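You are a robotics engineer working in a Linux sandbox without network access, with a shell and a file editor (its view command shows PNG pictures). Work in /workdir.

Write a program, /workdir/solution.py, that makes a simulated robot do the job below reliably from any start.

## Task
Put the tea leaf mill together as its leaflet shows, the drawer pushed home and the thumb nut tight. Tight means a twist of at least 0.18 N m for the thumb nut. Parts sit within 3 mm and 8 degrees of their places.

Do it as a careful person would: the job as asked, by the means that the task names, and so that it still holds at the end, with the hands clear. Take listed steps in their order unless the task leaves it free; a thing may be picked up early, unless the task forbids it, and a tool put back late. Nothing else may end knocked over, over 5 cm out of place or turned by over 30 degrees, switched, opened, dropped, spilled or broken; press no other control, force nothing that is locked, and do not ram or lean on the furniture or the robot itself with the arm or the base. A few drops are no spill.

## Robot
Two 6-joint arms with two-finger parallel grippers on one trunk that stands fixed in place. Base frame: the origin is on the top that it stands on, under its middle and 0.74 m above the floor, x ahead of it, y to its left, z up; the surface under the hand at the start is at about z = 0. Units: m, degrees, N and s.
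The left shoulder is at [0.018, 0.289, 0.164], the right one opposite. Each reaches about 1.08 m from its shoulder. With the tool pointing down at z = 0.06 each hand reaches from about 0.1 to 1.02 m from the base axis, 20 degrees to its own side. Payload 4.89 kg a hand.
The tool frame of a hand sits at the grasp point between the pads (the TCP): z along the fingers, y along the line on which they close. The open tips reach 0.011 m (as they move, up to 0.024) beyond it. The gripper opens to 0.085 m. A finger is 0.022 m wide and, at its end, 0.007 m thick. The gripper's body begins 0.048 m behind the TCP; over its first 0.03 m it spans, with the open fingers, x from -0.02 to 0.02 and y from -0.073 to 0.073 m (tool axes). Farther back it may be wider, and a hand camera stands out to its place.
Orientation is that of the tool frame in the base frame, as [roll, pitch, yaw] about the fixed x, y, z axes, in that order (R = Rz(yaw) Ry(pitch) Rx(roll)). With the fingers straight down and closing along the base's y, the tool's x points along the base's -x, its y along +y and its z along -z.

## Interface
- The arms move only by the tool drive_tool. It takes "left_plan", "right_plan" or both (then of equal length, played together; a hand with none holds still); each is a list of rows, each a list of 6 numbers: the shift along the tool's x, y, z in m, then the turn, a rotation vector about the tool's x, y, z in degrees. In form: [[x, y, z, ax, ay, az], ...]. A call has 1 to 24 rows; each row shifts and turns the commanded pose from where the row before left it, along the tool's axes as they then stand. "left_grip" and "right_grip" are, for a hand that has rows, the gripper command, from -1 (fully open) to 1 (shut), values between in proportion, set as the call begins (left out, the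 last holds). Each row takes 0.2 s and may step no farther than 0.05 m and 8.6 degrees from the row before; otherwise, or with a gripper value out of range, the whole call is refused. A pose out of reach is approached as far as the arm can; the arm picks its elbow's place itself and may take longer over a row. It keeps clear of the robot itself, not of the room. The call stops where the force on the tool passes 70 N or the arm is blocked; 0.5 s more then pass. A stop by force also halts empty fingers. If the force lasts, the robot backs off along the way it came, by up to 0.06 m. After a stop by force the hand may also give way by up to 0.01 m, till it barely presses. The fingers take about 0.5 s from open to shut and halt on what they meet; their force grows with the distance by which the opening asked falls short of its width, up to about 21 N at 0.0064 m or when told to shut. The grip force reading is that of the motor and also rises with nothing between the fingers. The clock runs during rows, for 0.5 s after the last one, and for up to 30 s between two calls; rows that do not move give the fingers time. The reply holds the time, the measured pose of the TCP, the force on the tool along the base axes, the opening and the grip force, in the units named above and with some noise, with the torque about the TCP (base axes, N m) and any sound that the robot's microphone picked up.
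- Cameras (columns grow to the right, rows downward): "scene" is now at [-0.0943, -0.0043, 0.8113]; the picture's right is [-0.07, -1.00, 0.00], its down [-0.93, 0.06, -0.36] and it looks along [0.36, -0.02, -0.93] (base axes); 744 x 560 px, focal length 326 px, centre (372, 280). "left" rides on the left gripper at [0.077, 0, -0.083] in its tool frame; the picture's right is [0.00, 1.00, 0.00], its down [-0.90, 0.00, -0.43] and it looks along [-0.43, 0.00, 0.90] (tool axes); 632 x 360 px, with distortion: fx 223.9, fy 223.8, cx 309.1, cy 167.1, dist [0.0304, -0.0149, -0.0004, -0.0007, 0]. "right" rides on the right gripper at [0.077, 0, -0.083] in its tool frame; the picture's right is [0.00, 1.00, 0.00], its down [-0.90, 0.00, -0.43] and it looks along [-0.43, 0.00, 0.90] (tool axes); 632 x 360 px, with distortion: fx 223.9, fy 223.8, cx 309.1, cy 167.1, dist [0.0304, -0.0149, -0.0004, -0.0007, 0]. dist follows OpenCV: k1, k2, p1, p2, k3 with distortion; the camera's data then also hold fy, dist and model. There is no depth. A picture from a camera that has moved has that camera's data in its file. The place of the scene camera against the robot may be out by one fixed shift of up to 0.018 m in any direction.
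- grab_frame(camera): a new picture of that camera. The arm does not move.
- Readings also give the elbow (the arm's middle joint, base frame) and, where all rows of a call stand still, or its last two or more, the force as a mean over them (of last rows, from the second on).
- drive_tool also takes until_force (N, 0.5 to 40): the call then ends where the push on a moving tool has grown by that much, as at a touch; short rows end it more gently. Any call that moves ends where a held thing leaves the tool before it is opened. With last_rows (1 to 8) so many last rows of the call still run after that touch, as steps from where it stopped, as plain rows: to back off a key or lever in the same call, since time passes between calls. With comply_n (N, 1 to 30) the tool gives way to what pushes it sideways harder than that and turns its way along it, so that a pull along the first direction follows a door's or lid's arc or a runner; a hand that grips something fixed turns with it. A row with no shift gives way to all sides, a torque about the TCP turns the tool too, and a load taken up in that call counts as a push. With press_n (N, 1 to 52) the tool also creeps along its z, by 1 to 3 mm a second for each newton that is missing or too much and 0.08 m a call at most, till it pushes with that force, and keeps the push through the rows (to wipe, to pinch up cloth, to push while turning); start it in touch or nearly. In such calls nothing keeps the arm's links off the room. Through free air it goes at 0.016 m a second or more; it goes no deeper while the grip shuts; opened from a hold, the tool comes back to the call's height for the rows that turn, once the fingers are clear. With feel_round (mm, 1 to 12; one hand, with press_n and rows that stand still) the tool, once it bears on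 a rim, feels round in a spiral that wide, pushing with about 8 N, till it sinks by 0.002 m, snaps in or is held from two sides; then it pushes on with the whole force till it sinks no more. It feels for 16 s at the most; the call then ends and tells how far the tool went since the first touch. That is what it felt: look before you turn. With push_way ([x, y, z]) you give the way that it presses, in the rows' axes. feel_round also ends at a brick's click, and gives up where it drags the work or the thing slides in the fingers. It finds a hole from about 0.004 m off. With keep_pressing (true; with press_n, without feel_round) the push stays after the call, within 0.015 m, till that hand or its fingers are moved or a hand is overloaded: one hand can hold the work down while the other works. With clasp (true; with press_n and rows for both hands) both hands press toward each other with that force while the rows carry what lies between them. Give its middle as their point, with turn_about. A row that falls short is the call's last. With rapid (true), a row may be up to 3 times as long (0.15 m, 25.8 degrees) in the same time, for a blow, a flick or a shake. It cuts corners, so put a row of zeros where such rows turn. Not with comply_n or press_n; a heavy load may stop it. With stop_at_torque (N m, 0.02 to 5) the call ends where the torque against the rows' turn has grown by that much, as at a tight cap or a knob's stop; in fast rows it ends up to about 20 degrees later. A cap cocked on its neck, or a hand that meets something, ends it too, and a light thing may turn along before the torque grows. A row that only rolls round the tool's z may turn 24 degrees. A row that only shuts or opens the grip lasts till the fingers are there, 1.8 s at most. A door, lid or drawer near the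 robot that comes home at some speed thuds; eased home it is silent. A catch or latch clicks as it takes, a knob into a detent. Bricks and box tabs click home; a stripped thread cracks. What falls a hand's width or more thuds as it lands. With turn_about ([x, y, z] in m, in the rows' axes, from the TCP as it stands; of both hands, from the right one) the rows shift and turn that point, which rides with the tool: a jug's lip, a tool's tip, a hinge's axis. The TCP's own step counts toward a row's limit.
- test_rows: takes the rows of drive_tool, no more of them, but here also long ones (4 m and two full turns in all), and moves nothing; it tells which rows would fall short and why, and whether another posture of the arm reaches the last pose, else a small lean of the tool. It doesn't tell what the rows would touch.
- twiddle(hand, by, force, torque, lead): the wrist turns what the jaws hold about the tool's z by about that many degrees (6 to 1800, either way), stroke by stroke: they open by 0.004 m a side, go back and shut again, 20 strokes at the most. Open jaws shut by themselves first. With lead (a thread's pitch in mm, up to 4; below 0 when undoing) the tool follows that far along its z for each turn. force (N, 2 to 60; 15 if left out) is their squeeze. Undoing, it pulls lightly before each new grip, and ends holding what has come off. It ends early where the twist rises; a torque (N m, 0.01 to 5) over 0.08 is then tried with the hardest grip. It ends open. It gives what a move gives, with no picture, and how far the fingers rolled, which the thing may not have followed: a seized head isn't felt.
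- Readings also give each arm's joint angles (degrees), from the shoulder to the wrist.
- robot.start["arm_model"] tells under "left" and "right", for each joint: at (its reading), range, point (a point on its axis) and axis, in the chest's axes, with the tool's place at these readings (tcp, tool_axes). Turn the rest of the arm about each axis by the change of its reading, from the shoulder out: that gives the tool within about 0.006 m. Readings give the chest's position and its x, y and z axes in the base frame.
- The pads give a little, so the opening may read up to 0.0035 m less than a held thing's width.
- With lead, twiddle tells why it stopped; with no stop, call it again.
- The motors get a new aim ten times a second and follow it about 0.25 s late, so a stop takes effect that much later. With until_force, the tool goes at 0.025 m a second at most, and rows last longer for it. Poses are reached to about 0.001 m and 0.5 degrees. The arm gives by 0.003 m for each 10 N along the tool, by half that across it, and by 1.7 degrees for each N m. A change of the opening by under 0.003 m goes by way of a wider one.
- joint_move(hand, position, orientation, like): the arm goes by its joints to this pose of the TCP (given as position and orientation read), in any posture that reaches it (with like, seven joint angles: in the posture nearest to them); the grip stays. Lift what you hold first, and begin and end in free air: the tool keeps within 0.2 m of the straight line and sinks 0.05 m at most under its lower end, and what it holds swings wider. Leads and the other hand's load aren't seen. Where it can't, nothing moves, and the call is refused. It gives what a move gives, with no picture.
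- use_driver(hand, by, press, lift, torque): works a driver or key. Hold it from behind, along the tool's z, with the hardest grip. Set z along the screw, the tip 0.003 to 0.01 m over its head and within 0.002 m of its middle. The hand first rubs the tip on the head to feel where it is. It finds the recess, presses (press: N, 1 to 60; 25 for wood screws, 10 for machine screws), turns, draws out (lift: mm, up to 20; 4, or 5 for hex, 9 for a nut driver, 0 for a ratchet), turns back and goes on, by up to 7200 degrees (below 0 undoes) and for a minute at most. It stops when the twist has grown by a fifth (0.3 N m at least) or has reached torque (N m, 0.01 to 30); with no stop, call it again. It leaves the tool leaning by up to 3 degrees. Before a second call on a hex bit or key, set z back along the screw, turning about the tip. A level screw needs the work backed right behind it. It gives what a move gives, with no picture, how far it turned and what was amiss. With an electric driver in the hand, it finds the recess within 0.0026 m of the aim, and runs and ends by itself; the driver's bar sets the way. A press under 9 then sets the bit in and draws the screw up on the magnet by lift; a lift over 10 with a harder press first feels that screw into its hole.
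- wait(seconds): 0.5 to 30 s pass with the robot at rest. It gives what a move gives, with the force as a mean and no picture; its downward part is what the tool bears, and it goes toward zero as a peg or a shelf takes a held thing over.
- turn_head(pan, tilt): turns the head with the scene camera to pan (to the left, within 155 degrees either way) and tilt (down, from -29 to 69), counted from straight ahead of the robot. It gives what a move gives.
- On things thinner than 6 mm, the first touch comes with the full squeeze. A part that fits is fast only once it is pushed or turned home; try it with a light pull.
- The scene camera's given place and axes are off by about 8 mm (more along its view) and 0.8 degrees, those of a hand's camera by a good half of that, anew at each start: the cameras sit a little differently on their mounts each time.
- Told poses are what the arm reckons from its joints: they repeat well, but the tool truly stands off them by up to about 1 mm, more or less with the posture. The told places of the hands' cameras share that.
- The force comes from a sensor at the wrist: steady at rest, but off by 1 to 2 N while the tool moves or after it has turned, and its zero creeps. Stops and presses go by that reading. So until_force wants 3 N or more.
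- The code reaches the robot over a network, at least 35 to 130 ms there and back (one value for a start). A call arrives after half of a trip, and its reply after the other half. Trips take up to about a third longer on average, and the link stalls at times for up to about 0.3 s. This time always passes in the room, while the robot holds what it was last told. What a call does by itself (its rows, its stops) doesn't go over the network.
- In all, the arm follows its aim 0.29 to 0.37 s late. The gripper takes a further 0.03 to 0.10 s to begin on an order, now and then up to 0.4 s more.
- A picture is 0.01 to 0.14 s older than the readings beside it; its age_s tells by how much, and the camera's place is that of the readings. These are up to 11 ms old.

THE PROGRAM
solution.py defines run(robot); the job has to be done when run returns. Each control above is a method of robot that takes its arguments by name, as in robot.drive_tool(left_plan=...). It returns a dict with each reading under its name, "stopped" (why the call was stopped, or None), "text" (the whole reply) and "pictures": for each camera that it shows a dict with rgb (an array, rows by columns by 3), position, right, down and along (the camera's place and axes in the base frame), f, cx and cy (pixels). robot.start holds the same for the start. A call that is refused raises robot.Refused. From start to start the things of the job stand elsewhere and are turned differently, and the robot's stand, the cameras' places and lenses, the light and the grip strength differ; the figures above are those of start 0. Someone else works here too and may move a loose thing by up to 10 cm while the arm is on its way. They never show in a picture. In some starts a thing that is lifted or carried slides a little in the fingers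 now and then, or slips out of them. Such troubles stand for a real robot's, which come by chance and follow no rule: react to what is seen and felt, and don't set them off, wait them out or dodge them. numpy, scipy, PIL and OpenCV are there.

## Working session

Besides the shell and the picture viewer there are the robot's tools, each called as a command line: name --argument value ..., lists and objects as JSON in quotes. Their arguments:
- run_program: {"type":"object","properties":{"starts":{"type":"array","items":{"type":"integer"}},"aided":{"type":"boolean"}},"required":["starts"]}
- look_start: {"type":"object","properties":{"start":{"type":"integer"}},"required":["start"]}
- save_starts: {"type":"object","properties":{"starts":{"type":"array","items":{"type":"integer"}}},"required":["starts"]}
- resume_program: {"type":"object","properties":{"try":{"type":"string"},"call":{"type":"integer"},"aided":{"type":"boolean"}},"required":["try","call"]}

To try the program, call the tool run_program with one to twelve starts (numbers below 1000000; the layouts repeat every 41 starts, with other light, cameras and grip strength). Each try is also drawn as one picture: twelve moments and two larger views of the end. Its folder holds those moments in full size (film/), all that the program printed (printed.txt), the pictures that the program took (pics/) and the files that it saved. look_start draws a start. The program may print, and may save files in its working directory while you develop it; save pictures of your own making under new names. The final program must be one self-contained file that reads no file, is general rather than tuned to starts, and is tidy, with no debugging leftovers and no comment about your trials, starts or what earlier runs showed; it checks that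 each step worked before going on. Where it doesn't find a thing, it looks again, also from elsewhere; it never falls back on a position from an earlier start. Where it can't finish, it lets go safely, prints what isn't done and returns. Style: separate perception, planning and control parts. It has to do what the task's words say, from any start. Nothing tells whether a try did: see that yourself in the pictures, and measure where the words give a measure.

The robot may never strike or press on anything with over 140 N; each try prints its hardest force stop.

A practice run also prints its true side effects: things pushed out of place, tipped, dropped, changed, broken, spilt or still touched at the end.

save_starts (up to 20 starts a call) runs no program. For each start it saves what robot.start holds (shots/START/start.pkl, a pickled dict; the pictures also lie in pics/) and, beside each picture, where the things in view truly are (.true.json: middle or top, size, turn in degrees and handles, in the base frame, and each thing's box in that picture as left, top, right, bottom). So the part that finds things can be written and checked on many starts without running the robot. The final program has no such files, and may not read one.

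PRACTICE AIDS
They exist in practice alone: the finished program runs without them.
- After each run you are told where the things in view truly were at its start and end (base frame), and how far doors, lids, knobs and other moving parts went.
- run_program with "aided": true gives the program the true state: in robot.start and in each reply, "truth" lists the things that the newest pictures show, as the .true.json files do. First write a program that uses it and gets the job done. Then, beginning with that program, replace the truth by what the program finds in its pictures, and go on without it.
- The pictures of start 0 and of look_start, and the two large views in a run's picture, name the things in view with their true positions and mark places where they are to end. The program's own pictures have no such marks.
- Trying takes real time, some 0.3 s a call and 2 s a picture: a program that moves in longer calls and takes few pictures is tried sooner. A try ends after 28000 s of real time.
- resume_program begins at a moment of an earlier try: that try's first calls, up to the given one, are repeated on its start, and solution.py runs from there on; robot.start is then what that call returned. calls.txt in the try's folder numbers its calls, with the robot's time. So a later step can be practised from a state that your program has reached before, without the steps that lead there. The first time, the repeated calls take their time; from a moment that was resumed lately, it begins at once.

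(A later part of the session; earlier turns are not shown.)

```bash
cd /workdir; ls; wc -l src/*.py dev/*.py; cat src/a_geometry.py src/b_parts.py
```

```text
dev
m.png
m2.png
m3.png
o0.txt
o1.txt
pics
runs
shots
solution.py
src
src_017
start0
tab.py
   166 src/a_geometry.py
   182 src/b_parts.py
   475 src/c_perception.py
   596 src/d_planning.py
   232 src/e_control.py
   252 src/f_job.py
     7 dev/build.py
    97 dev/bundle.py
    17 dev/crops.py
    33 dev/data.py
    12 dev/edges.py
    30 dev/feas.py
    21 dev/fingers.py
    74 dev/fit0.py
    15 dev/fit_mill.py
    26 dev/fit_parts.py
    20 dev/fit_parts2.py
    15 dev/geo.py
    13 dev/kin0.py
    13 dev/lg.py
    14 dev/m_dbg.py
    12 dev/m_dbg2.py
    22 dev/mast.py
    66 dev/mock.py
     6 dev/mont.py
    36 dev/probe_an.py
    15 dev/rect.py
     9 dev/show.py
  1903 dev/sol.py
    11 dev/stats0.py
    23 dev/t_cal.py
     8 dev/t_close.py
    31 dev/t_col.py
    19 dev/t_find.py
    18 dev/t_hold.py
    17 dev/t_kin.py
    15 dev/t_leaf.py
    27 dev/truth.py
    52 dev/x2.py
    28 dev/x_aid.py
    22 dev/x_c1.py
    20 dev/x_c2.py
    34 dev/x_common.py
    42 dev/x_e1.py
    26 dev/x_e2.py
    25 dev/x_e3.py
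    81 dev/x_log.py
    28 dev/x_probe.py
  4906 total
import itertools
from dataclasses import dataclass, field, replace
from functools import cache, cached_property

import cv2
import numpy as np
from scipy.sparse.csgraph import dijkstra
from scipy.spatial.transform import Rotation

# =============================================================================
# Geometry: frames and shapes
# =============================================================================

UP = np.array([0.0, 0.0, 1.0])


def first(options):
    """The first option that is not None, or None."""
    return next((option for option in options if option is not None), None)


def unit(v):
    return v / np.maximum(np.linalg.norm(v, axis=-1, keepdims=True), 1e-12)


def wrap(degrees):
    return (degrees + 180.0) % 360.0 - 180.0


def heading(degrees):
    """The level unit vector at this azimuth."""
    a = np.radians(degrees)
    return np.stack([np.cos(a), np.sin(a), np.zeros_like(a)], axis=-1)


def azimuth(v):
    return np.degrees(np.arctan2(v[..., 1], v[..., 0]))


class Frame:
    """A rigid transform: a position and axes (the columns of R)."""

    def __init__(self, p=(0.0, 0.0, 0.0), R=None):
        self.p = np.array(p, float)
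        self.R = np.eye(3) if R is None else np.array(R, float)

    @staticmethod
    def upright(x, y, z=0.0, yaw=0.0):
        return Frame((x, y, z), Rotation.from_euler("z", yaw, degrees=True).as_matrix())

    @staticmethod
    def twist(v):
        """From a shift (m) and a rotation vector (rad)."""
        return Frame(v[:3], cv2.Rodrigues(np.array(v[3:], float))[0])

    def __mul__(self, other):
        return Frame(self.p + self.R @ other.p, self.R @ other.R)

    def __call__(self, points):
        return np.asarray(points) @ self.R.T + self.p

    def local(self, points):
        return (np.asarray(points) - self.p) @ self.R

    def inverse(self):
        return Frame(-self.p @ self.R, self.R.T)

    @property
    def yaw(self):
        return float(azimuth(self.R[:, 0]))

    @property
    def lean(self):
        return float(np.degrees(np.arccos(np.clip(self.R[2, 2], -1.0, 1.0))))


class Shape:
    """A closed triangle mesh with a material on each face."""

    CREASE = np.cos(np.radians(35.0))

    def __init__(self, vertices, faces, materials, pieces=None):
        self.vertices = np.array(vertices, float)
        self.pieces = pieces or [self.vertices]  # the corners of each of the solids that it is made of
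        self.faces = np.array(faces, int)
        self.materials = np.array(materials)
        a, b, c = self.vertices[self.faces].transpose(1, 0, 2)
        cross = np.cross(b - a, c - a)
        self.areas = np.linalg.norm(cross, axis=1) / 2
        self.normals = unit(cross)
        owner = {(f[i], f[(i + 1) % 3]): n for n, f in enumerate(self.faces.tolist()) for i in range(3)}
        edges = np.array([(i, j, n, owner[j, i]) for (i, j), n in owner.items() if i < j])
        bend = np.sum(self.normals[edges[:, 2]] * self.normals[edges[:, 3]], axis=1)
        edges, bend = edges[bend < 0.99999], bend[bend < 0.99999]
        self.edge_ends, self.edge_faces = edges[:, :2], edges[:, 2:]
        self.creased = bend < self.CREASE

    def __add__(self, other):
        return Shape(np.vstack([self.vertices, other.vertices]),
                     np.vstack([self.faces, other.faces + len(self.vertices)]),
                     np.concatenate([self.materials, other.materials]), self.pieces + other.pieces)

    def at(self, frame):
        return Shape(frame(self.vertices), self.faces, self.materials, [frame(piece) for piece in self.pieces])

    @cached_property
    def samples(self):
        """Points spread evenly over the outside, with their normals times the area of each, and their materials."""
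        count = 500
        face = np.searchsorted(np.cumsum(self.areas), (np.arange(count) + 0.5) / count * self.areas.sum())
        shares = np.random.default_rng(0).dirichlet((1, 1, 1), count)
        points = np.einsum("nk,nkj->nj", shares, self.vertices[self.faces[face]])
        outside = np.zeros(count, bool)
        for eye in unit(np.array([*itertools.product((-1, 1), (-1, 1), (-2, 2)), UP, -UP])):
            facing = self.normals[face] @ eye > 0
            outside |= facing & ~hidden(points - eye, self.vertices[self.faces] - eye)
        face = face[outside]
        return points[outside], self.normals[face] * self.areas.sum() / count, self.materials[face]


def hidden(points, triangles):
    """Which points lie behind a triangle, as seen from the origin."""
    a, b, c = triangles.transpose(1, 0, 2)
    normals = np.cross(b - a, c - a)
    offsets = np.sum(normals * a, axis=1)
    a, b, c, normals, offsets = (v[offsets < 0] for v in (a, b, c, normals, offsets))
    rays = unit(points)
    inside = (rays @ np.cross(a, b).T <= 0) & (rays @ np.cross(b, c).T <= 0) & (rays @ np.cross(c, a).T <= 0)
    depth = offsets / np.minimum(rays @ normals.T, -1e-15)
    return (inside & (depth < np.linalg.norm(points, axis=1)[:, None] - 0.0008)).any(axis=1)


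def sweep(loops, material, hollow):
    """Joins loops of equal length: up the outside, then (if hollow) down the inside."""
    loops = np.array(loops, float)
    count, n = loops.shape[:2]
    faces = []
    for k in range(count if hollow else count - 1):
        low, high = k * n, (k + 1) % count * n
        for i in range(n):
            j = (i + 1) % n
            faces += [(low + i, low + j, high + j), (low + i, high + j, high + i)]
    if not hollow:
        top = (count - 1) * n
        for i in range(1, n - 1):
            faces += [(0, i + 1, i), (top, top + i, top + i + 1)]
    return Shape(loops.reshape(-1, 3) / 1000, faces, [material] * len(faces))


def lathe(material, profile, hollow=True, sides=32):
    """A body of revolution from (radius, height) pairs in mm."""
    rim = heading(np.arange(sides) * 360.0 / sides)
    return sweep([rim * r + UP * z for r, z in profile], material, hollow)


def rectangle(x0, x1, y0, y1, z):
    return [(x0, y0, z), (x1, y0, z), (x1, y1, z), (x0, y1, z)]


def block(material, x0, x1, y0, y1, z0, z1):
    """A box with these bounds in mm."""
    return sweep([rectangle(x0, x1, y0, y1, z0), rectangle(x0, x1, y0, y1, z1)], material, False)


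def square(half, z):
    return rectangle(-half, half, -half, half, z)


# =============================================================================
# The things of the job (lengths of shapes in mm, all others in m)
# =============================================================================


@dataclass(frozen=True)
class Hold:
    """A way to take an upright part between the pads."""

    point: tuple  # in the part's frame: what the pads meet on, and the lowest that they may reach
    width: float
    tilts: tuple  # of the tool, the best first
    yaws: tuple = ()  # of the tool against the part; none where any will do


@dataclass(frozen=True, eq=False)
class Thing:
    """Its frame lies in its foot, with z up as it stands in the finished mill."""

    name: str
    shape: Shape
    round: bool = False
    likeness: int = 1  # how many times in a turn it looks much the same
    seat: tuple = ()  # its place in the mill's frame
    release: float = 0.0  # how far over its seat the fingers let go of it
    holds: tuple = ()  # to fit it
    spare_holds: tuple = ()  # only to fetch it from an awkward place

    @cached_property
    def bounds(self):
        return self.shape.vertices.min(axis=0), self.shape.vertices.max(axis=0)

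    @property
    def height(self):
        return float(self.bounds[1][2])

    @property
    def middle(self):
        return (self.bounds[0] + self.bounds[1]) / 2

    @cached_property
    def radius(self):
        return float(np.linalg.norm((self.shape.vertices - self.middle)[:, :2], axis=1).max())


FACING_FRONT = Rotation.from_euler("x", 90, degrees=True).as_matrix()
ANY_TILT = (0, -32, -50)

# The drawer's slot opens toward the mill's -y; the crank is to point along its +x.
MILL = Thing(
    "leaf mill base",
    block("iron", -65.4, 65.4, -65.4, 65.4, 0, 11.2)
    + block("walnut", -52.7, -29.3, -52.7, 52.7, 11.2, 50.4)
    + block("walnut", 29.3, 52.7, -52.7, 52.7, 11.2, 50.4)
    + block("walnut", -29.3, 29.3, 31, 52.6, 11.2, 50.4)
    + block("walnut", -55.3, 55.3, -55.3, 55.3, 50.4, 75)
    + lathe("brass", [(32.7, 75), (32.7, 80.9), (25.8, 80.9), (25.8, 75)], sides=48)
    + lathe("steel", [(5, 75), (5, 147.5)], hollow=False, sides=16)
    + block("steel", -3.5, 3.5, -3.5, 3.5, 147.5, 158)
    + lathe("steel", [(2.3, 158), (2.3, 170)], hollow=False, sides=16),
    likeness=4, holds=(Hold((0, 0, 0.112), 0.010, (0,)),))
SPINDLE_TIP = 0.170
KNOB_HOME = -0.0705  # along the mill's y: the end of the drawer's knob

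DRAWER = Thing(
    "powder drawer",
    sweep([rectangle(-27.9, 27.9, -40.3, 34.5, 0), rectangle(-27.9, 27.9, -40.3, 34.5, 34),
           rectangle(-24.7, 24.7, -36.8, 31.8, 34), rectangle(-24.7, 24.7, -36.8, 31.8, 3.1)], "beech", False)
    + (sweep([rectangle(-25.9, 25.9, -14.9, 14.9, -40.5), rectangle(-27.9, 27.9, -17, 17, -34.5)], "beech", False)
       + lathe("brass", [(3.7, 40.3), (3.7, 48.1), (7.8, 48.5), (7.8, 58.7), (5.9, 60.8)], False, 16)
       ).at(Frame((0, 0, 0.017), FACING_FRONT)),
    likeness=2, seat=(0, -0.010, 0.014),
    holds=(Hold((0, -0.025, 0.008), 0.056, (-32, -42), (-90,)), Hold((0, -0.027, 0.008), 0.056, (0,), (90,))),
    spare_holds=(*(Hold((0, y, 0.008), 0.056, ANY_TILT, (-90, 90)) for y in (-0.02, 0, 0.02)),
                 *(Hold((0, y, 0.014), 0.004, (0, -20), (0, 180)) for y in (-0.038, 0.038)),
                 *(Hold((x, 0, 0.014), 0.004, (0, -32), (-90, 90)) for x in (-0.026, 0.026))))
CONE = Thing(
    "burr cone",
    lathe("ceramic", [(16, 0), (16.1, 9.3), (10.1, 26), (5.2, 26), (5.2, 0)]),
    round=True, seat=(0, 0, 0.075), release=0.0075,
    holds=(Hold((0, 0, 0.002), 0.032, (-32, -42)),),
    spare_holds=(Hold((0, 0, 0.002), 0.032, ANY_TILT),))
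RING = Thing(
    "burr ring",
    lathe("iron", [(23.7, 0), (23.7, 20), (19.7, 20), (19.7, 0)]),
    round=True, seat=(0, 0, 0.075),
    holds=(Hold((0, 0, 0.008), 0.048, (-32, -42)),),
    spare_holds=(Hold((0, 0, 0.004), 0.048, ANY_TILT),))
HOPPER = Thing(
    "copper hopper",
    lathe("copper", [(27.6, 0), (27, 19), (28.4, 44), (29.2, 50), (27, 50), (25.4, 19), (24.8, 0)]),
    round=True, seat=(0, 0, 0.081),
    holds=(Hold((0, 0, 0.025), 0.058, (-32, 0)),),
    spare_holds=(Hold((0, 0, 0.025), 0.058, ANY_TILT),))
LID = Thing(
    "hopper lid",
    lathe("iron", [(23.5, 0), (23.5, 6), (29, 6), (29, 10), (11.4, 11.8), (11.4, 22.8), (5.2, 22.8), (5.2, 0)]),
    round=True, seat=(0, 0, 0.125),
    holds=(Hold((0, 0, 0.014), 0.023, (0, -32)),),
    spare_holds=(Hold((0, 0, 0.014), 0.023, ANY_TILT),))
CRANK = Thing(
    "mill crank",
    sweep([square(9.6, 0), square(9.6, 10.8), square(4.3, 10.8), square(4.3, 0)], "steel", True)
    + block("steel", 9.6, 76, -5.5, 5.5, 1, 4.2)
    + lathe("walnut", [(7.8, 6), (10.6, 15.7), (10.6, 30), (8, 35)], False, 16).at(Frame((0.072, 0, 0))),
    seat=(0, 0, 0.147),
    holds=(Hold((0, 0, 0.002), 0.020, (0,), (0, 180)), Hold((0, 0, 0.002), 0.020, (-25,), (180,))),
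    spare_holds=(Hold((0, 0, 0.002), 0.020, ANY_TILT, (180,)), Hold((0.072, 0, 0.014), 0.021, ANY_TILT)))
NUT = Thing(
    "thumb nut",
    lathe("brass", [(7, 0), (7, 4), (14, 4), (14, 13.4), (13.1, 15), (3, 15), (3, 0)]),
    round=True, seat=(0, 0, 0.158), release=0.007,
    holds=(Hold((0, 0, 0.005), 0.028, (0,)),),
    spare_holds=(Hold((0, 0, 0.003), 0.028, ANY_TILT),))

STEPS = (DRAWER, CONE, RING, HOPPER, LID, CRANK, NUT)  # in the leaflet's order

# The leaflet leans back from its foot line: x points behind it, y along the line.
LEAFLET_HALF_WIDTH, LEAFLET_TOP, LEAFLET_LEAN, LEAFLET_DEPTH = 0.21, 0.265, 0.134, 0.193
LEAFLET_FACE, LEAFLET_BACK = (sweep([rectangle(x, x + 1, -210, 210, 0), rectangle(134, 135, -210, 210, 265)], "paper", False)
                              for x in (0, 192))
LEAFLET = Thing("leaflet", LEAFLET_FACE + LEAFLET_BACK)

FULL_OPENING = 0.085


def tip_reach(opening):
    """How far the finger tips reach beyond the TCP."""
    return float(np.interp(opening, [0.0, 0.018, 0.030, 0.042, 0.055, 0.068, 0.085],
                           [0.0240, 0.0242, 0.0235, 0.0222, 0.0200, 0.0166, 0.0109]))


@cache
def mill_shape(fitted):
    return sum((part.shape.at(Frame(part.seat)) for part in fitted), MILL.shape)


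@dataclass
class Load:
    """A part in a hand."""

    part: Thing
    hold: Hold
    in_tool: Frame
    for_fitting: bool = True  # else it is to be set down again
    taken: Frame = None  # how it sat in the hand when the fingers shut
    looked: Frame = None  # and how it then seemed to sit, to the camera


@dataclass
class World:
    """What is known of the room. Places are frames in the robot's base frame."""

    wall: float = 0.52  # y of the wall along the table's left edge; at the least, just beyond the left arm's foot
    table: np.ndarray = None  # its least and its greatest x and y
    places: dict = field(default_factory=dict)  # thing: where it stands or lies by itself
    last_seen: dict = field(default_factory=dict)  # the same, also for things that have gone from there
    loads: dict = field(default_factory=dict)  # side: what that hand holds
    fitted: tuple = ()
    front_known: bool = False  # till then, the mill's place may be out by quarter turns

    @property
    def floor(self):
        """The height above which a hand is clear of all that may be moved, or is not found yet."""
        return 0.19 if LEAFLET in self.places else 0.3

    def loose(self, thing):
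        return thing not in self.fitted and all(load.part is not thing for load in self.loads.values())

    def put(self, thing, place):
        self.places[thing] = self.last_seen[thing] = place

    def shape(self, thing):
        return mill_shape(self.fitted) if thing is MILL else thing.shape

    def seat(self, part):
        return self.places[MILL] * Frame(part.seat)

    def everything(self):
        return {**self.places, **{part: self.seat(part) for part in self.fitted if MILL in self.places}}
```

```bash
cd /workdir; cat src/f_job.py
```

```text
# =============================================================================
# The job
# =============================================================================


class Job:
    """Fits the parts one by one. Each step is chosen from what is known at the time, so a setback only costs a step."""

    SETBACKS = 10  # for one part
    TIGHT = 0.25  # N m: what the nut needs, and what the wrist's reading may be out by

    def __init__(self, robot):
        self.link, self.world = Link(robot), World()
        self.hands = Hands(self.link, self.world)
        self.eyes = Eyes(self.link, self.hands, self.world)
        self.planner = self.hands.planner
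        self.plays = itertools.cycle((0.0018, 0.004, -0.0005))  # how high over the slot's floor each try holds the drawer

    def do(self):
        """Returns the parts that could not be fitted."""
        for number, part in enumerate(STEPS):
            if not self.persist(lambda: self.fit(part)):
                return STEPS[number:]
        return () if self.persist(lambda: self.check(DRAWER)) else (DRAWER,)

    def persist(self, action):
        for _ in range(self.SETBACKS):
            try:
                action()
                return True
            except (Setback, self.link.robot.Refused) as setback:
                print("Setback:", setback)
                self.get_clear()
        return False

    def get_clear(self):
        """Lifts the hands out of the work, and forgets what they no longer hold."""
        for side, arm in self.hands.arms.items():
            load = self.world.loads.get(side)
            if load and not arm.holds(load.hold):
                del self.world.loads[side]
            if arm.state[2] < PERCH - 0.01:
                arm.feel(raised(arm.state, PERCH), force=12)

    def fit(self, part):
        for _ in range(12):
            if part in self.world.fitted:
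                return self.check(part)
            self.next_step(part)
        raise Setback(f"the {part.name} gets no nearer to its seat")

    def next_step(self, part):
        world, eyes, planner = self.world, self.eyes, self.planner
        if LEAFLET not in world.places:
            eyes.survey()
        elif MILL not in world.places:
            eyes.seek(MILL)
        elif not eyes.mounts[SIDES[0]]:
            eyes.find_front(eyes.calibrate(SIDES[0]))
        elif not world.front_known:
            eyes.find_front()
        elif world.loads:
            (side, load), = world.loads.items()
            choice = load.for_fitting and planner.fitting(side, load)
            if choice:
                (self.slide_in if part is DRAWER else self.put_on)(choice, load)
            else:
                self.set_down(expect(planner.parking(side, load), f"there is no room for the {part.name}"), load)
        elif part not in world.places:
            eyes.seek(part)
        elif HOPPER not in world.fitted and not all(map(planner.fittable, self.to_fit)):
            self.turn_mill(expect(planner.mill_move(self.to_fit), "there is no room round the mill"))
        else:
            grasp = expect(planner.direct(part) or planner.relay(part), f"the {part.name} cannot be reached")
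            if eyes.mounts[grasp.choice.side]:
                self.take(grasp.choice, grasp.load)
            else:
                eyes.calibrate(grasp.choice.side)

    @property
    def to_fit(self):
        return [part for part in STEPS if part not in self.world.fitted]

    def take(self, choice, load):
        """Takes a part up from the table."""
        world, part, hold, side = self.world, load.part, load.hold, choice.side
        arm = self.hands.reach(choice)
        arm.open(gape(hold))
        planned, (yaw, tilt) = world.places[part], choice.way[-1][3:]
        try:
            for backs in ((0.07, 0.05), (0.0,)):
                self.eyes.see(side, part)
                place = world.places[part]
                grip = holding_state(hold, place, yaw + bool(hold.yaws) * wrap(place.yaw - planned.yaw), tilt)
                self.hands.check_way(side, [backed_off(grip, back) for back in (*backs, 0)], [part])
                for back in backs:
                    expect(not arm.feel(backed_off(grip, back)), f"the fingers met something over the {part.name}")
            arm.shut()
            expect(arm.holds(hold), f"the fingers missed the {part.name}")
        except Setback:
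            arm.open(gape(hold))
            arm.move(backed_off(arm.state, max(0.06 - arm.state[2], 0)))
            raise
        stood, centred = arm.frame.inverse() * place, tool_frame(grip).inverse() * place
        load.in_tool = Frame((stood.p[0], centred.p[1], stood.p[2]), centred.R)
        world.loads[side] = load
        world.places.pop(part, None)
        self.eyes.look(side)
        arm.move(shifted(grip, UP * 0.01), 0.005)
        arm.move(backed_off(arm.state, 0.06), 0.015)
        arm.move(choice.way[0], 0.025)

    def release(self, arm, load):
        arm.open(slack_grip(load.hold))
        del self.world.loads[arm.side]

    def set_down(self, choice, load):
        """Stands a held part on the table."""
        world, side = self.world, choice.side
        arm = self.hands.reach(choice)
        spot = tool_frame(choice.way[-1]) * load.in_tool
        self.eyes.look(side)
        down = placing_state(load, spot, choice.way[-1][3])
        self.hands.check_way(side, [down], [])
        arm.feel(shifted(down, -UP * 0.001), force=4)
        expect(arm.holds(load.hold) and arm.state[2] < down[2] + 0.006, f"the {load.part.name} did not get to the table")
        self.release(arm, load)
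        world.put(load.part, Frame.upright(*spot.p[:2], 0, spot.yaw))
        arm.move(choice.way[0], 0.025)
        self.eyes.look(side)

    def turn_mill(self, choice):
        """Lifts the mill by its spindle just clear of the table, and sets it down turned."""
        world, hold = self.world, MILL.holds[0]
        arm = self.hands.reach(choice)
        arm.open(gape(hold))
        planned = world.places[MILL]
        self.eyes.see(choice.side, MILL)
        mill = world.places[MILL]
        _, grip, *_, goal, perch = (shifted(state, mill.p - planned.p) for state in choice.way)
        expect(not arm.feel(grip), "the fingers met something over the mill")
        start = arm.frame
        try:
            arm.shut()
            expect(arm.holds(hold), "the fingers missed the spindle")
            world.front_known = bool(world.fitted)
            arm.move(shifted(grip, UP * 0.011), 0.004)
            arm.move(shifted(goal, UP * 0.011), 0.01)
        finally:
            arm.drive(arm.rows_to(np.r_[arm.state[:2], grip[2] - 0.004, arm.state[3:]], 0.003))
            moved = arm.frame * start.inverse() * mill
            world.put(MILL, Frame.upright(*moved.p[:2], 0, moved.yaw))
            arm.open(gape(hold))
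        arm.move(perch, 0.025)
        self.eyes.look(choice.side)

    def line_up(self, arm, goal):
        """Looks and moves in turn, till the hand is at the goal, which follows from the mill and the load as seen."""
        for count in range(5):
            self.eyes.see(arm.side, MILL, may_hide=not count)
            state = goal()
            miss = np.abs(state - arm.state)
            if count and miss[:3].max() < 0.002 and miss[3:].max() < 1.5:
                return
            self.hands.check_way(arm.side, [state], [MILL, *self.world.fitted])
            if miss[2] > 0.003:
                arm.move(raised(state, arm.state[2]), 0.01)
            expect(not arm.feel(state), "the part met something on its way to the mill")
        raise Setback("the part does not come into line with the mill")

    def put_on(self, choice, load):
        """Lowers a held part over the spindle to its seat."""
        world, part = self.world, load.part
        arm = self.hands.reach(choice)

        def at_height(z):
            return shifted(placing_state(load, world.seat(part), choice.way[0][3]), UP * (z - part.seat[2]))

        self.line_up(arm, lambda: at_height(SPINDLE_TIP + 0.008))
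        arm.move(at_height(SPINDLE_TIP + 0.004))
        seated = at_height(part.seat[2] + part.release)
        arm.feel(shifted(seated, -UP * 0.0015), force=5 if part is NUT else 10)
        if arm.holds(load.hold) and arm.state[2] > seated[2] + 0.002:
            self.eyes.look(arm.side)
            seated = at_height(part.seat[2] + part.release)
            if arm.state[2] > seated[2] + 0.002:
                arm.feel_round()
        if arm.holds(load.hold):
            expect(arm.state[2] < seated[2] + 0.002, f"the {part.name} does not go down")
            if part is NUT:
                self.tighten(arm)
        self.release(arm, load)
        world.fitted += (part,)
        arm.move(raised(arm.state, choice.way[0][2]), 0.02)

    def tighten(self, arm):
        for _ in range(5):
            stopped = self.link.call("twiddle", hand=arm.side, by=1800, force=15, torque=self.TIGHT, lead=1.0)["stopped"]
            if stopped:
                break
        expect(stopped and "torque asked" in stopped, "the thumb nut does not get tight")

    def slide_in(self, choice, load):
        """Slides the held drawer into its slot as far as the fingers allow, and pushes it home."""
        world, play = self.world, next(self.plays)
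        arm = self.hands.reach(choice)

        def states():
            return drawer_states(load, world.places[MILL], choice.way[0][3], play)

        self.line_up(arm, lambda: states()[0])
        out, inside = states()
        arm.move(shifted(out, (inside - out)[:3] * 0.1))
        arm.feel(inside, force=3)
        try:
            self.eyes.see(arm.side, MILL, within=0.004)
            expect(arm.holds(load.hold) and np.linalg.norm((arm.state - inside)[:3]) < 0.005, "the drawer does not go in")
        except Setback:
            arm.feel(out)
            raise
        self.release(arm, load)
        world.fitted += (DRAWER,)
        self.push_home(arm, *choice.way[0][3:])

    def push_home(self, arm, yaw, tilt):
        mill = self.world.places[MILL]
        behind, home = pushing_states(mill, yaw + wrap(4 * (mill.yaw - yaw)) / 4, tilt)
        expect(not arm.feel(behind), "the fingers met something before the drawer")
        arm.shut()
        arm.feel(shifted(home, mill.R[:, 1] * 0.002), force=3)
        arm.move(shifted(arm.state, -mill.R[:, 1] * 0.015), 0.01)
        arm.move(raised(arm.state, PERCH), 0.025)
        arm.open()

    def check(self, part):
        """Looks whether a fitted part is in its seat; a drawer that stands out is pushed again."""
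        world = self.world
        if MILL not in world.places:
            self.eyes.seek(MILL)
        mill = world.places[MILL]
        view, shown = self.eyes.look_from(world.seat(part)(part.middle), mill.yaw + 90, 35, 0.24)
        expect(MILL in shown, "the mill is not where it was")
        body, off = seat_check(view, world, part)


def run(robot):
    job = Job(robot)
    undone = job.do()
    if undone:
        print("Not done:", ", ".join(part.name for part in undone))
```

```bash
cd /workdir; cat src/e_control.py
```

```text
# =============================================================================
# Control
# =============================================================================


class Setback(Exception):
    """A step did not go as planned."""


def expect(condition, otherwise):
    if not condition:
        raise Setback(otherwise)
    return condition


class Link:
    """Calls the robot and keeps its newest readings."""

    def __init__(self, robot):
        self.robot, self.readings = robot, robot.start

    def call(self, control, **arguments):
        self.readings = getattr(self.robot, control)(**arguments)
        return self.readings


class Arm:
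    """Moves one hand along straight ways, by touch where asked."""

    MAX_ROWS = 24
    LAST_STEP = 0.002  # a short last row ends a move calmly and exactly
    STILL = [0.0] * 6

    def __init__(self, link, side, linkage):
        self.link, self.side, self.linkage = link, side, linkage

    def reading(self, name):
        return self.link.readings[f"{self.side}_{name}"]

    @property
    def opening(self):
        return self.reading("opening")

    @property
    def frame(self):
        return Frame(self.reading("position"),
                     Rotation.from_euler("xyz", self.reading("orientation"), degrees=True).as_matrix())

    @property
    def state(self):
        frame = self.frame
        yaw = azimuth(frame.R[:, 1]) - 90
        tilt = np.degrees(np.arctan2(frame.R[:, 2] @ heading(yaw), -frame.R[2, 2]))
        return self.linkage.unwound([*frame.p, yaw, tilt])

    def drive(self, rows, **options):
        if "grip" in options:
            options[f"{self.side}_grip"] = options.pop("grip")
        return self.link.call("drive_tool", **{f"{self.side}_plan": rows}, **options)

    def rows_to(self, goal, step=0.04):
        states = between(self.state, np.asarray(goal, float), step, turn=8.0)
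        before = states[max(len(states) - 2, 0)]
        left = max(np.linalg.norm((goal - before)[:3]), np.linalg.norm((goal - before)[3:]) / 400)
        if left > 1.5 * self.LAST_STEP:
            states = np.insert(states, -1, goal + (before - goal) * self.LAST_STEP / left, axis=0)
        frames = [self.frame] + [tool_frame(state) for state in states[1:]]
        steps = [a.inverse() * b for a, b in zip(frames, frames[1:])]
        return [[*map(float, s.p), *map(float, Rotation.from_matrix(s.R).as_rotvec(degrees=True))]
                for s in steps] or [self.STILL]

    def move(self, goal, step=0.04):
        """Goes straight to the state through free air."""
        for _ in range(4):
            rows = self.rows_to(goal, step)
            stopped = self.drive(rows[:self.MAX_ROWS])["stopped"]
            expect(not stopped, stopped)
            if len(rows) <= self.MAX_ROWS:
                break
        miss = self.state - goal
        expect(np.linalg.norm(miss[:3]) < 0.007 and np.abs(miss[3:]).max() < 2, "the arm fell short")

    def feel(self, goal, force=5.0):
        """Goes slowly toward the state till it meets something; tells whether it did."""
        for _ in range(4):
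            rows = self.rows_to(goal, step=0.005)
            stopped = self.drive(rows[:self.MAX_ROWS], until_force=force)["stopped"]
            if stopped or len(rows) <= self.MAX_ROWS:
                return bool(stopped)
        return False

    def feel_round(self):
        """Feels round for the way down, with a light push."""
        self.drive([self.STILL] * 2, press_n=8, feel_round=3, push_way=[*map(float, -self.frame.R[2])])

    def holds(self, hold):
        return abs(self.opening + 0.0005 - hold.width) < 0.0032

    def open(self, opening=FULL_OPENING):
        command = float(np.interp(opening, [0.0, 0.0177, 0.0297, 0.0423, 0.0552, 0.0683, 0.085],
                                  [1.0, 0.6, 0.3, 0.0, -0.3, -0.6, -1.0]))
        self.drive([self.STILL] * 2, grip=command)

    def shut(self):
        self.drive([self.STILL] * 3, grip=1.0)


class Hands:
    """Brings the two hands about the room, each out of the other's way."""

    def __init__(self, link, world):
        model, chest = link.readings["arm_model"], np.array(link.readings["chest position"])
        self.world = world
        self.arms = {side: Arm(link, side, Linkage(model[side], chest)) for side in SIDES}
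        self.planner = Planner(world, self.arms)

    def space(self, side):
        return self.planner.space(side, self.arms[side].opening, self.world.loads.get(side))

    def follow(self, side, corners):
        for corner in corners:
            self.arms[side].move(corner, 0.025 if side in self.world.loads else 0.04)

    def travel(self, side, goal):
        """Goes to the state by a clear way; tells whether there was one."""
        corners = self.space(side).route(self.arms[side].state, self.arms[side].linkage.unwound(goal))
        self.follow(side, corners or ())
        return bool(corners)

    def reach(self, choice):
        """Clears the other arm away and goes to the first state of the chosen way. Returns the arm."""
        for side, corners in expect(self.planner.moves(choice), "there is no clear way"):
            self.follow(side, corners)
        return self.arms[choice.side]

    def check_way(self, side, states, touching):
        """That a way, from where the hand is, is still clear."""
        way = [self.arms[side].state, *states]
        states = np.vstack([between(a, b) for a, b in zip(way, way[1:])])
        expect(self.space(side).gaps(states, True, touching).min() > -0.003, "something is in the way")


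class Eyes:
    """Takes pictures with the hands' cameras and keeps the world up to date with them."""

    def __init__(self, link, hands, world):
        self.link, self.hands, self.world = link, hands, world
        self.mounts = dict.fromkeys(SIDES)  # how each camera truly sits, once that is known

    def view(self, side):
        arm, other = self.hands.arms[side], self.hands.arms[OTHER[side]]
        capsules = [*MAST, *arm_capsules(arm.linkage, arm.state)[:6], *arm_capsules(other.linkage, other.state)]
        picture = self.link.robot.grab_frame(camera=side)["pictures"][side]
        return View(picture, arm.frame, arm.opening, capsules, self.mounts[side])

    def look(self, side):
        """Takes in a new view and returns it, with the things that it shows."""
        view, load = self.view(side), self.world.loads.get(side)
        return view, take_in(self.world, view, [follow_load(view, load)] if load else [])

    def see(self, side, thing, within=0.012, may_hide=False):
        """Looks for a thing that should be in view, and insists that it is still much where it was."""
        before = self.world.places[thing]
        _, shown = self.look(side)
        if thing not in shown and not may_hide:
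            self.world.places.pop(thing, None)
        change = before.inverse() * expect(self.world.places.get(thing), f"the {thing.name} is not where it was")
        expect(np.linalg.norm(change.p[:2]) < within and (thing.round or abs(change.yaw) < 6), f"the {thing.name} has moved")

    def look_from(self, target, bearing, slant, distance, sides=None):
        """Like look, from a state as near to this as may be; if possible with the hand that is at work."""
        arms = self.hands.arms
        sides = sides or sorted(SIDES, key=lambda side: (not self.mounts[side], arms[side].state[2] > 0.4))
        choice = first(self.hands.planner.viewing(side, target, bearing, slant, distance) for side in sides)
        if choice is None:
            return None, {}
        self.hands.reach(choice)
        return self.look(choice.side)

    def survey(self):
        """Finds the table, the wall, the leaflet and the things of the job from high above."""
        world, arms = self.world, self.hands.arms
        extent = max(max(a[1], b[1]) + radius for a, b, radius in arm_capsules(arms["left"].linkage, arms["left"].state))
        world.wall = max(world.wall, extent + 0.015)
        for arm in arms.values():
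            arm.move(raised(arm.state, 0.44))
        views = []
        for (x, tilt), side in itertools.product(((0.38, 20), (0.335, -20)), reversed(SIDES)):
            if self.hands.travel(side, [x, 0.25 * arms[side].linkage.side, 0.49, 0, tilt]):
                views.append(self.view(side))
        bounds = np.array([view.table_bounds() for view in expect(views, "no lookout can be reached")])
        world.table = np.array([bounds[:, 0].min(axis=0), bounds[:, 1].max(axis=0)])
        world.wall = max(world.wall, np.median(bounds[:, 1, 1]) + 0.005)
        world.put(LEAFLET, expect(find_leaflet(views), "the leaflet is not to be seen"))
        for view in views:
            take_in(world, view)

    def seek(self, thing):
        """Looks for a thing from all sides of where it was last seen, and then all over the table."""
        last = self.world.last_seen.get(thing)
        lookouts = [(last.p, bearing, 20, 0.36) for bearing in (0, 120, -120)] if last else []
        lookouts += [(np.array([x, y, 0]), azimuth(np.array([x - 0.25, y])), 15, 0.42)
                     for x in (0.3, 0.08, 0.6) for y in (0, -0.35, 0.35)]
        expect(any(thing in self.look_from(*lookout)[1] for lookout in lookouts), f"the {thing.name} is not to be found")

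    def calibrate(self, side):
        """Finds how a camera truly sits, from views of the mill across its four corners."""
        mill, views = self.world.places[MILL], []
        bearing = mill.yaw % 90 - 45
        for turn, slant, distance in ((0, 0, 0.27), (90, 50, 0.3), (0, -25, 0.28), (-90, 50, 0.3)):
            view, shown = self.look_from(mill((0, 0, 0.08)), bearing + turn, slant, distance, [side])
            if MILL in shown:
                expect(np.linalg.norm(shown[MILL].place.p - mill.p) < 0.035, "the mill has moved")
                views.append(view)
        self.mounts[side] = expect(len(views) >= 3 and calibrate(self.world, views), "the views of the mill do not agree")
        return views

    def find_front(self, views=()):
        """Looks at the mill's sides till it is plain which of them has the slot."""
        world = self.world
        signs = [slot_signs(view, world.places[MILL]) for view in views]
        for turn in (90, 45, 225, 135, 315, 0, 180, 270):
            if front_of(signs) is not None:
                break
            mill = expect(world.places.get(MILL), "the mill has gone")
            view, shown = self.look_from(mill((0, 0, 0.06)), mill.yaw + turn, 48, 0.32)
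            signs += [slot_signs(view, world.places[MILL])] if MILL in shown else []
        expect(front_of(signs) is not None, "the drawer's slot is not to be seen")
        world.put(MILL, world.places[MILL] * Frame.upright(0, 0, 0, 90 * front_of(signs)))
        world.front_known = True
```

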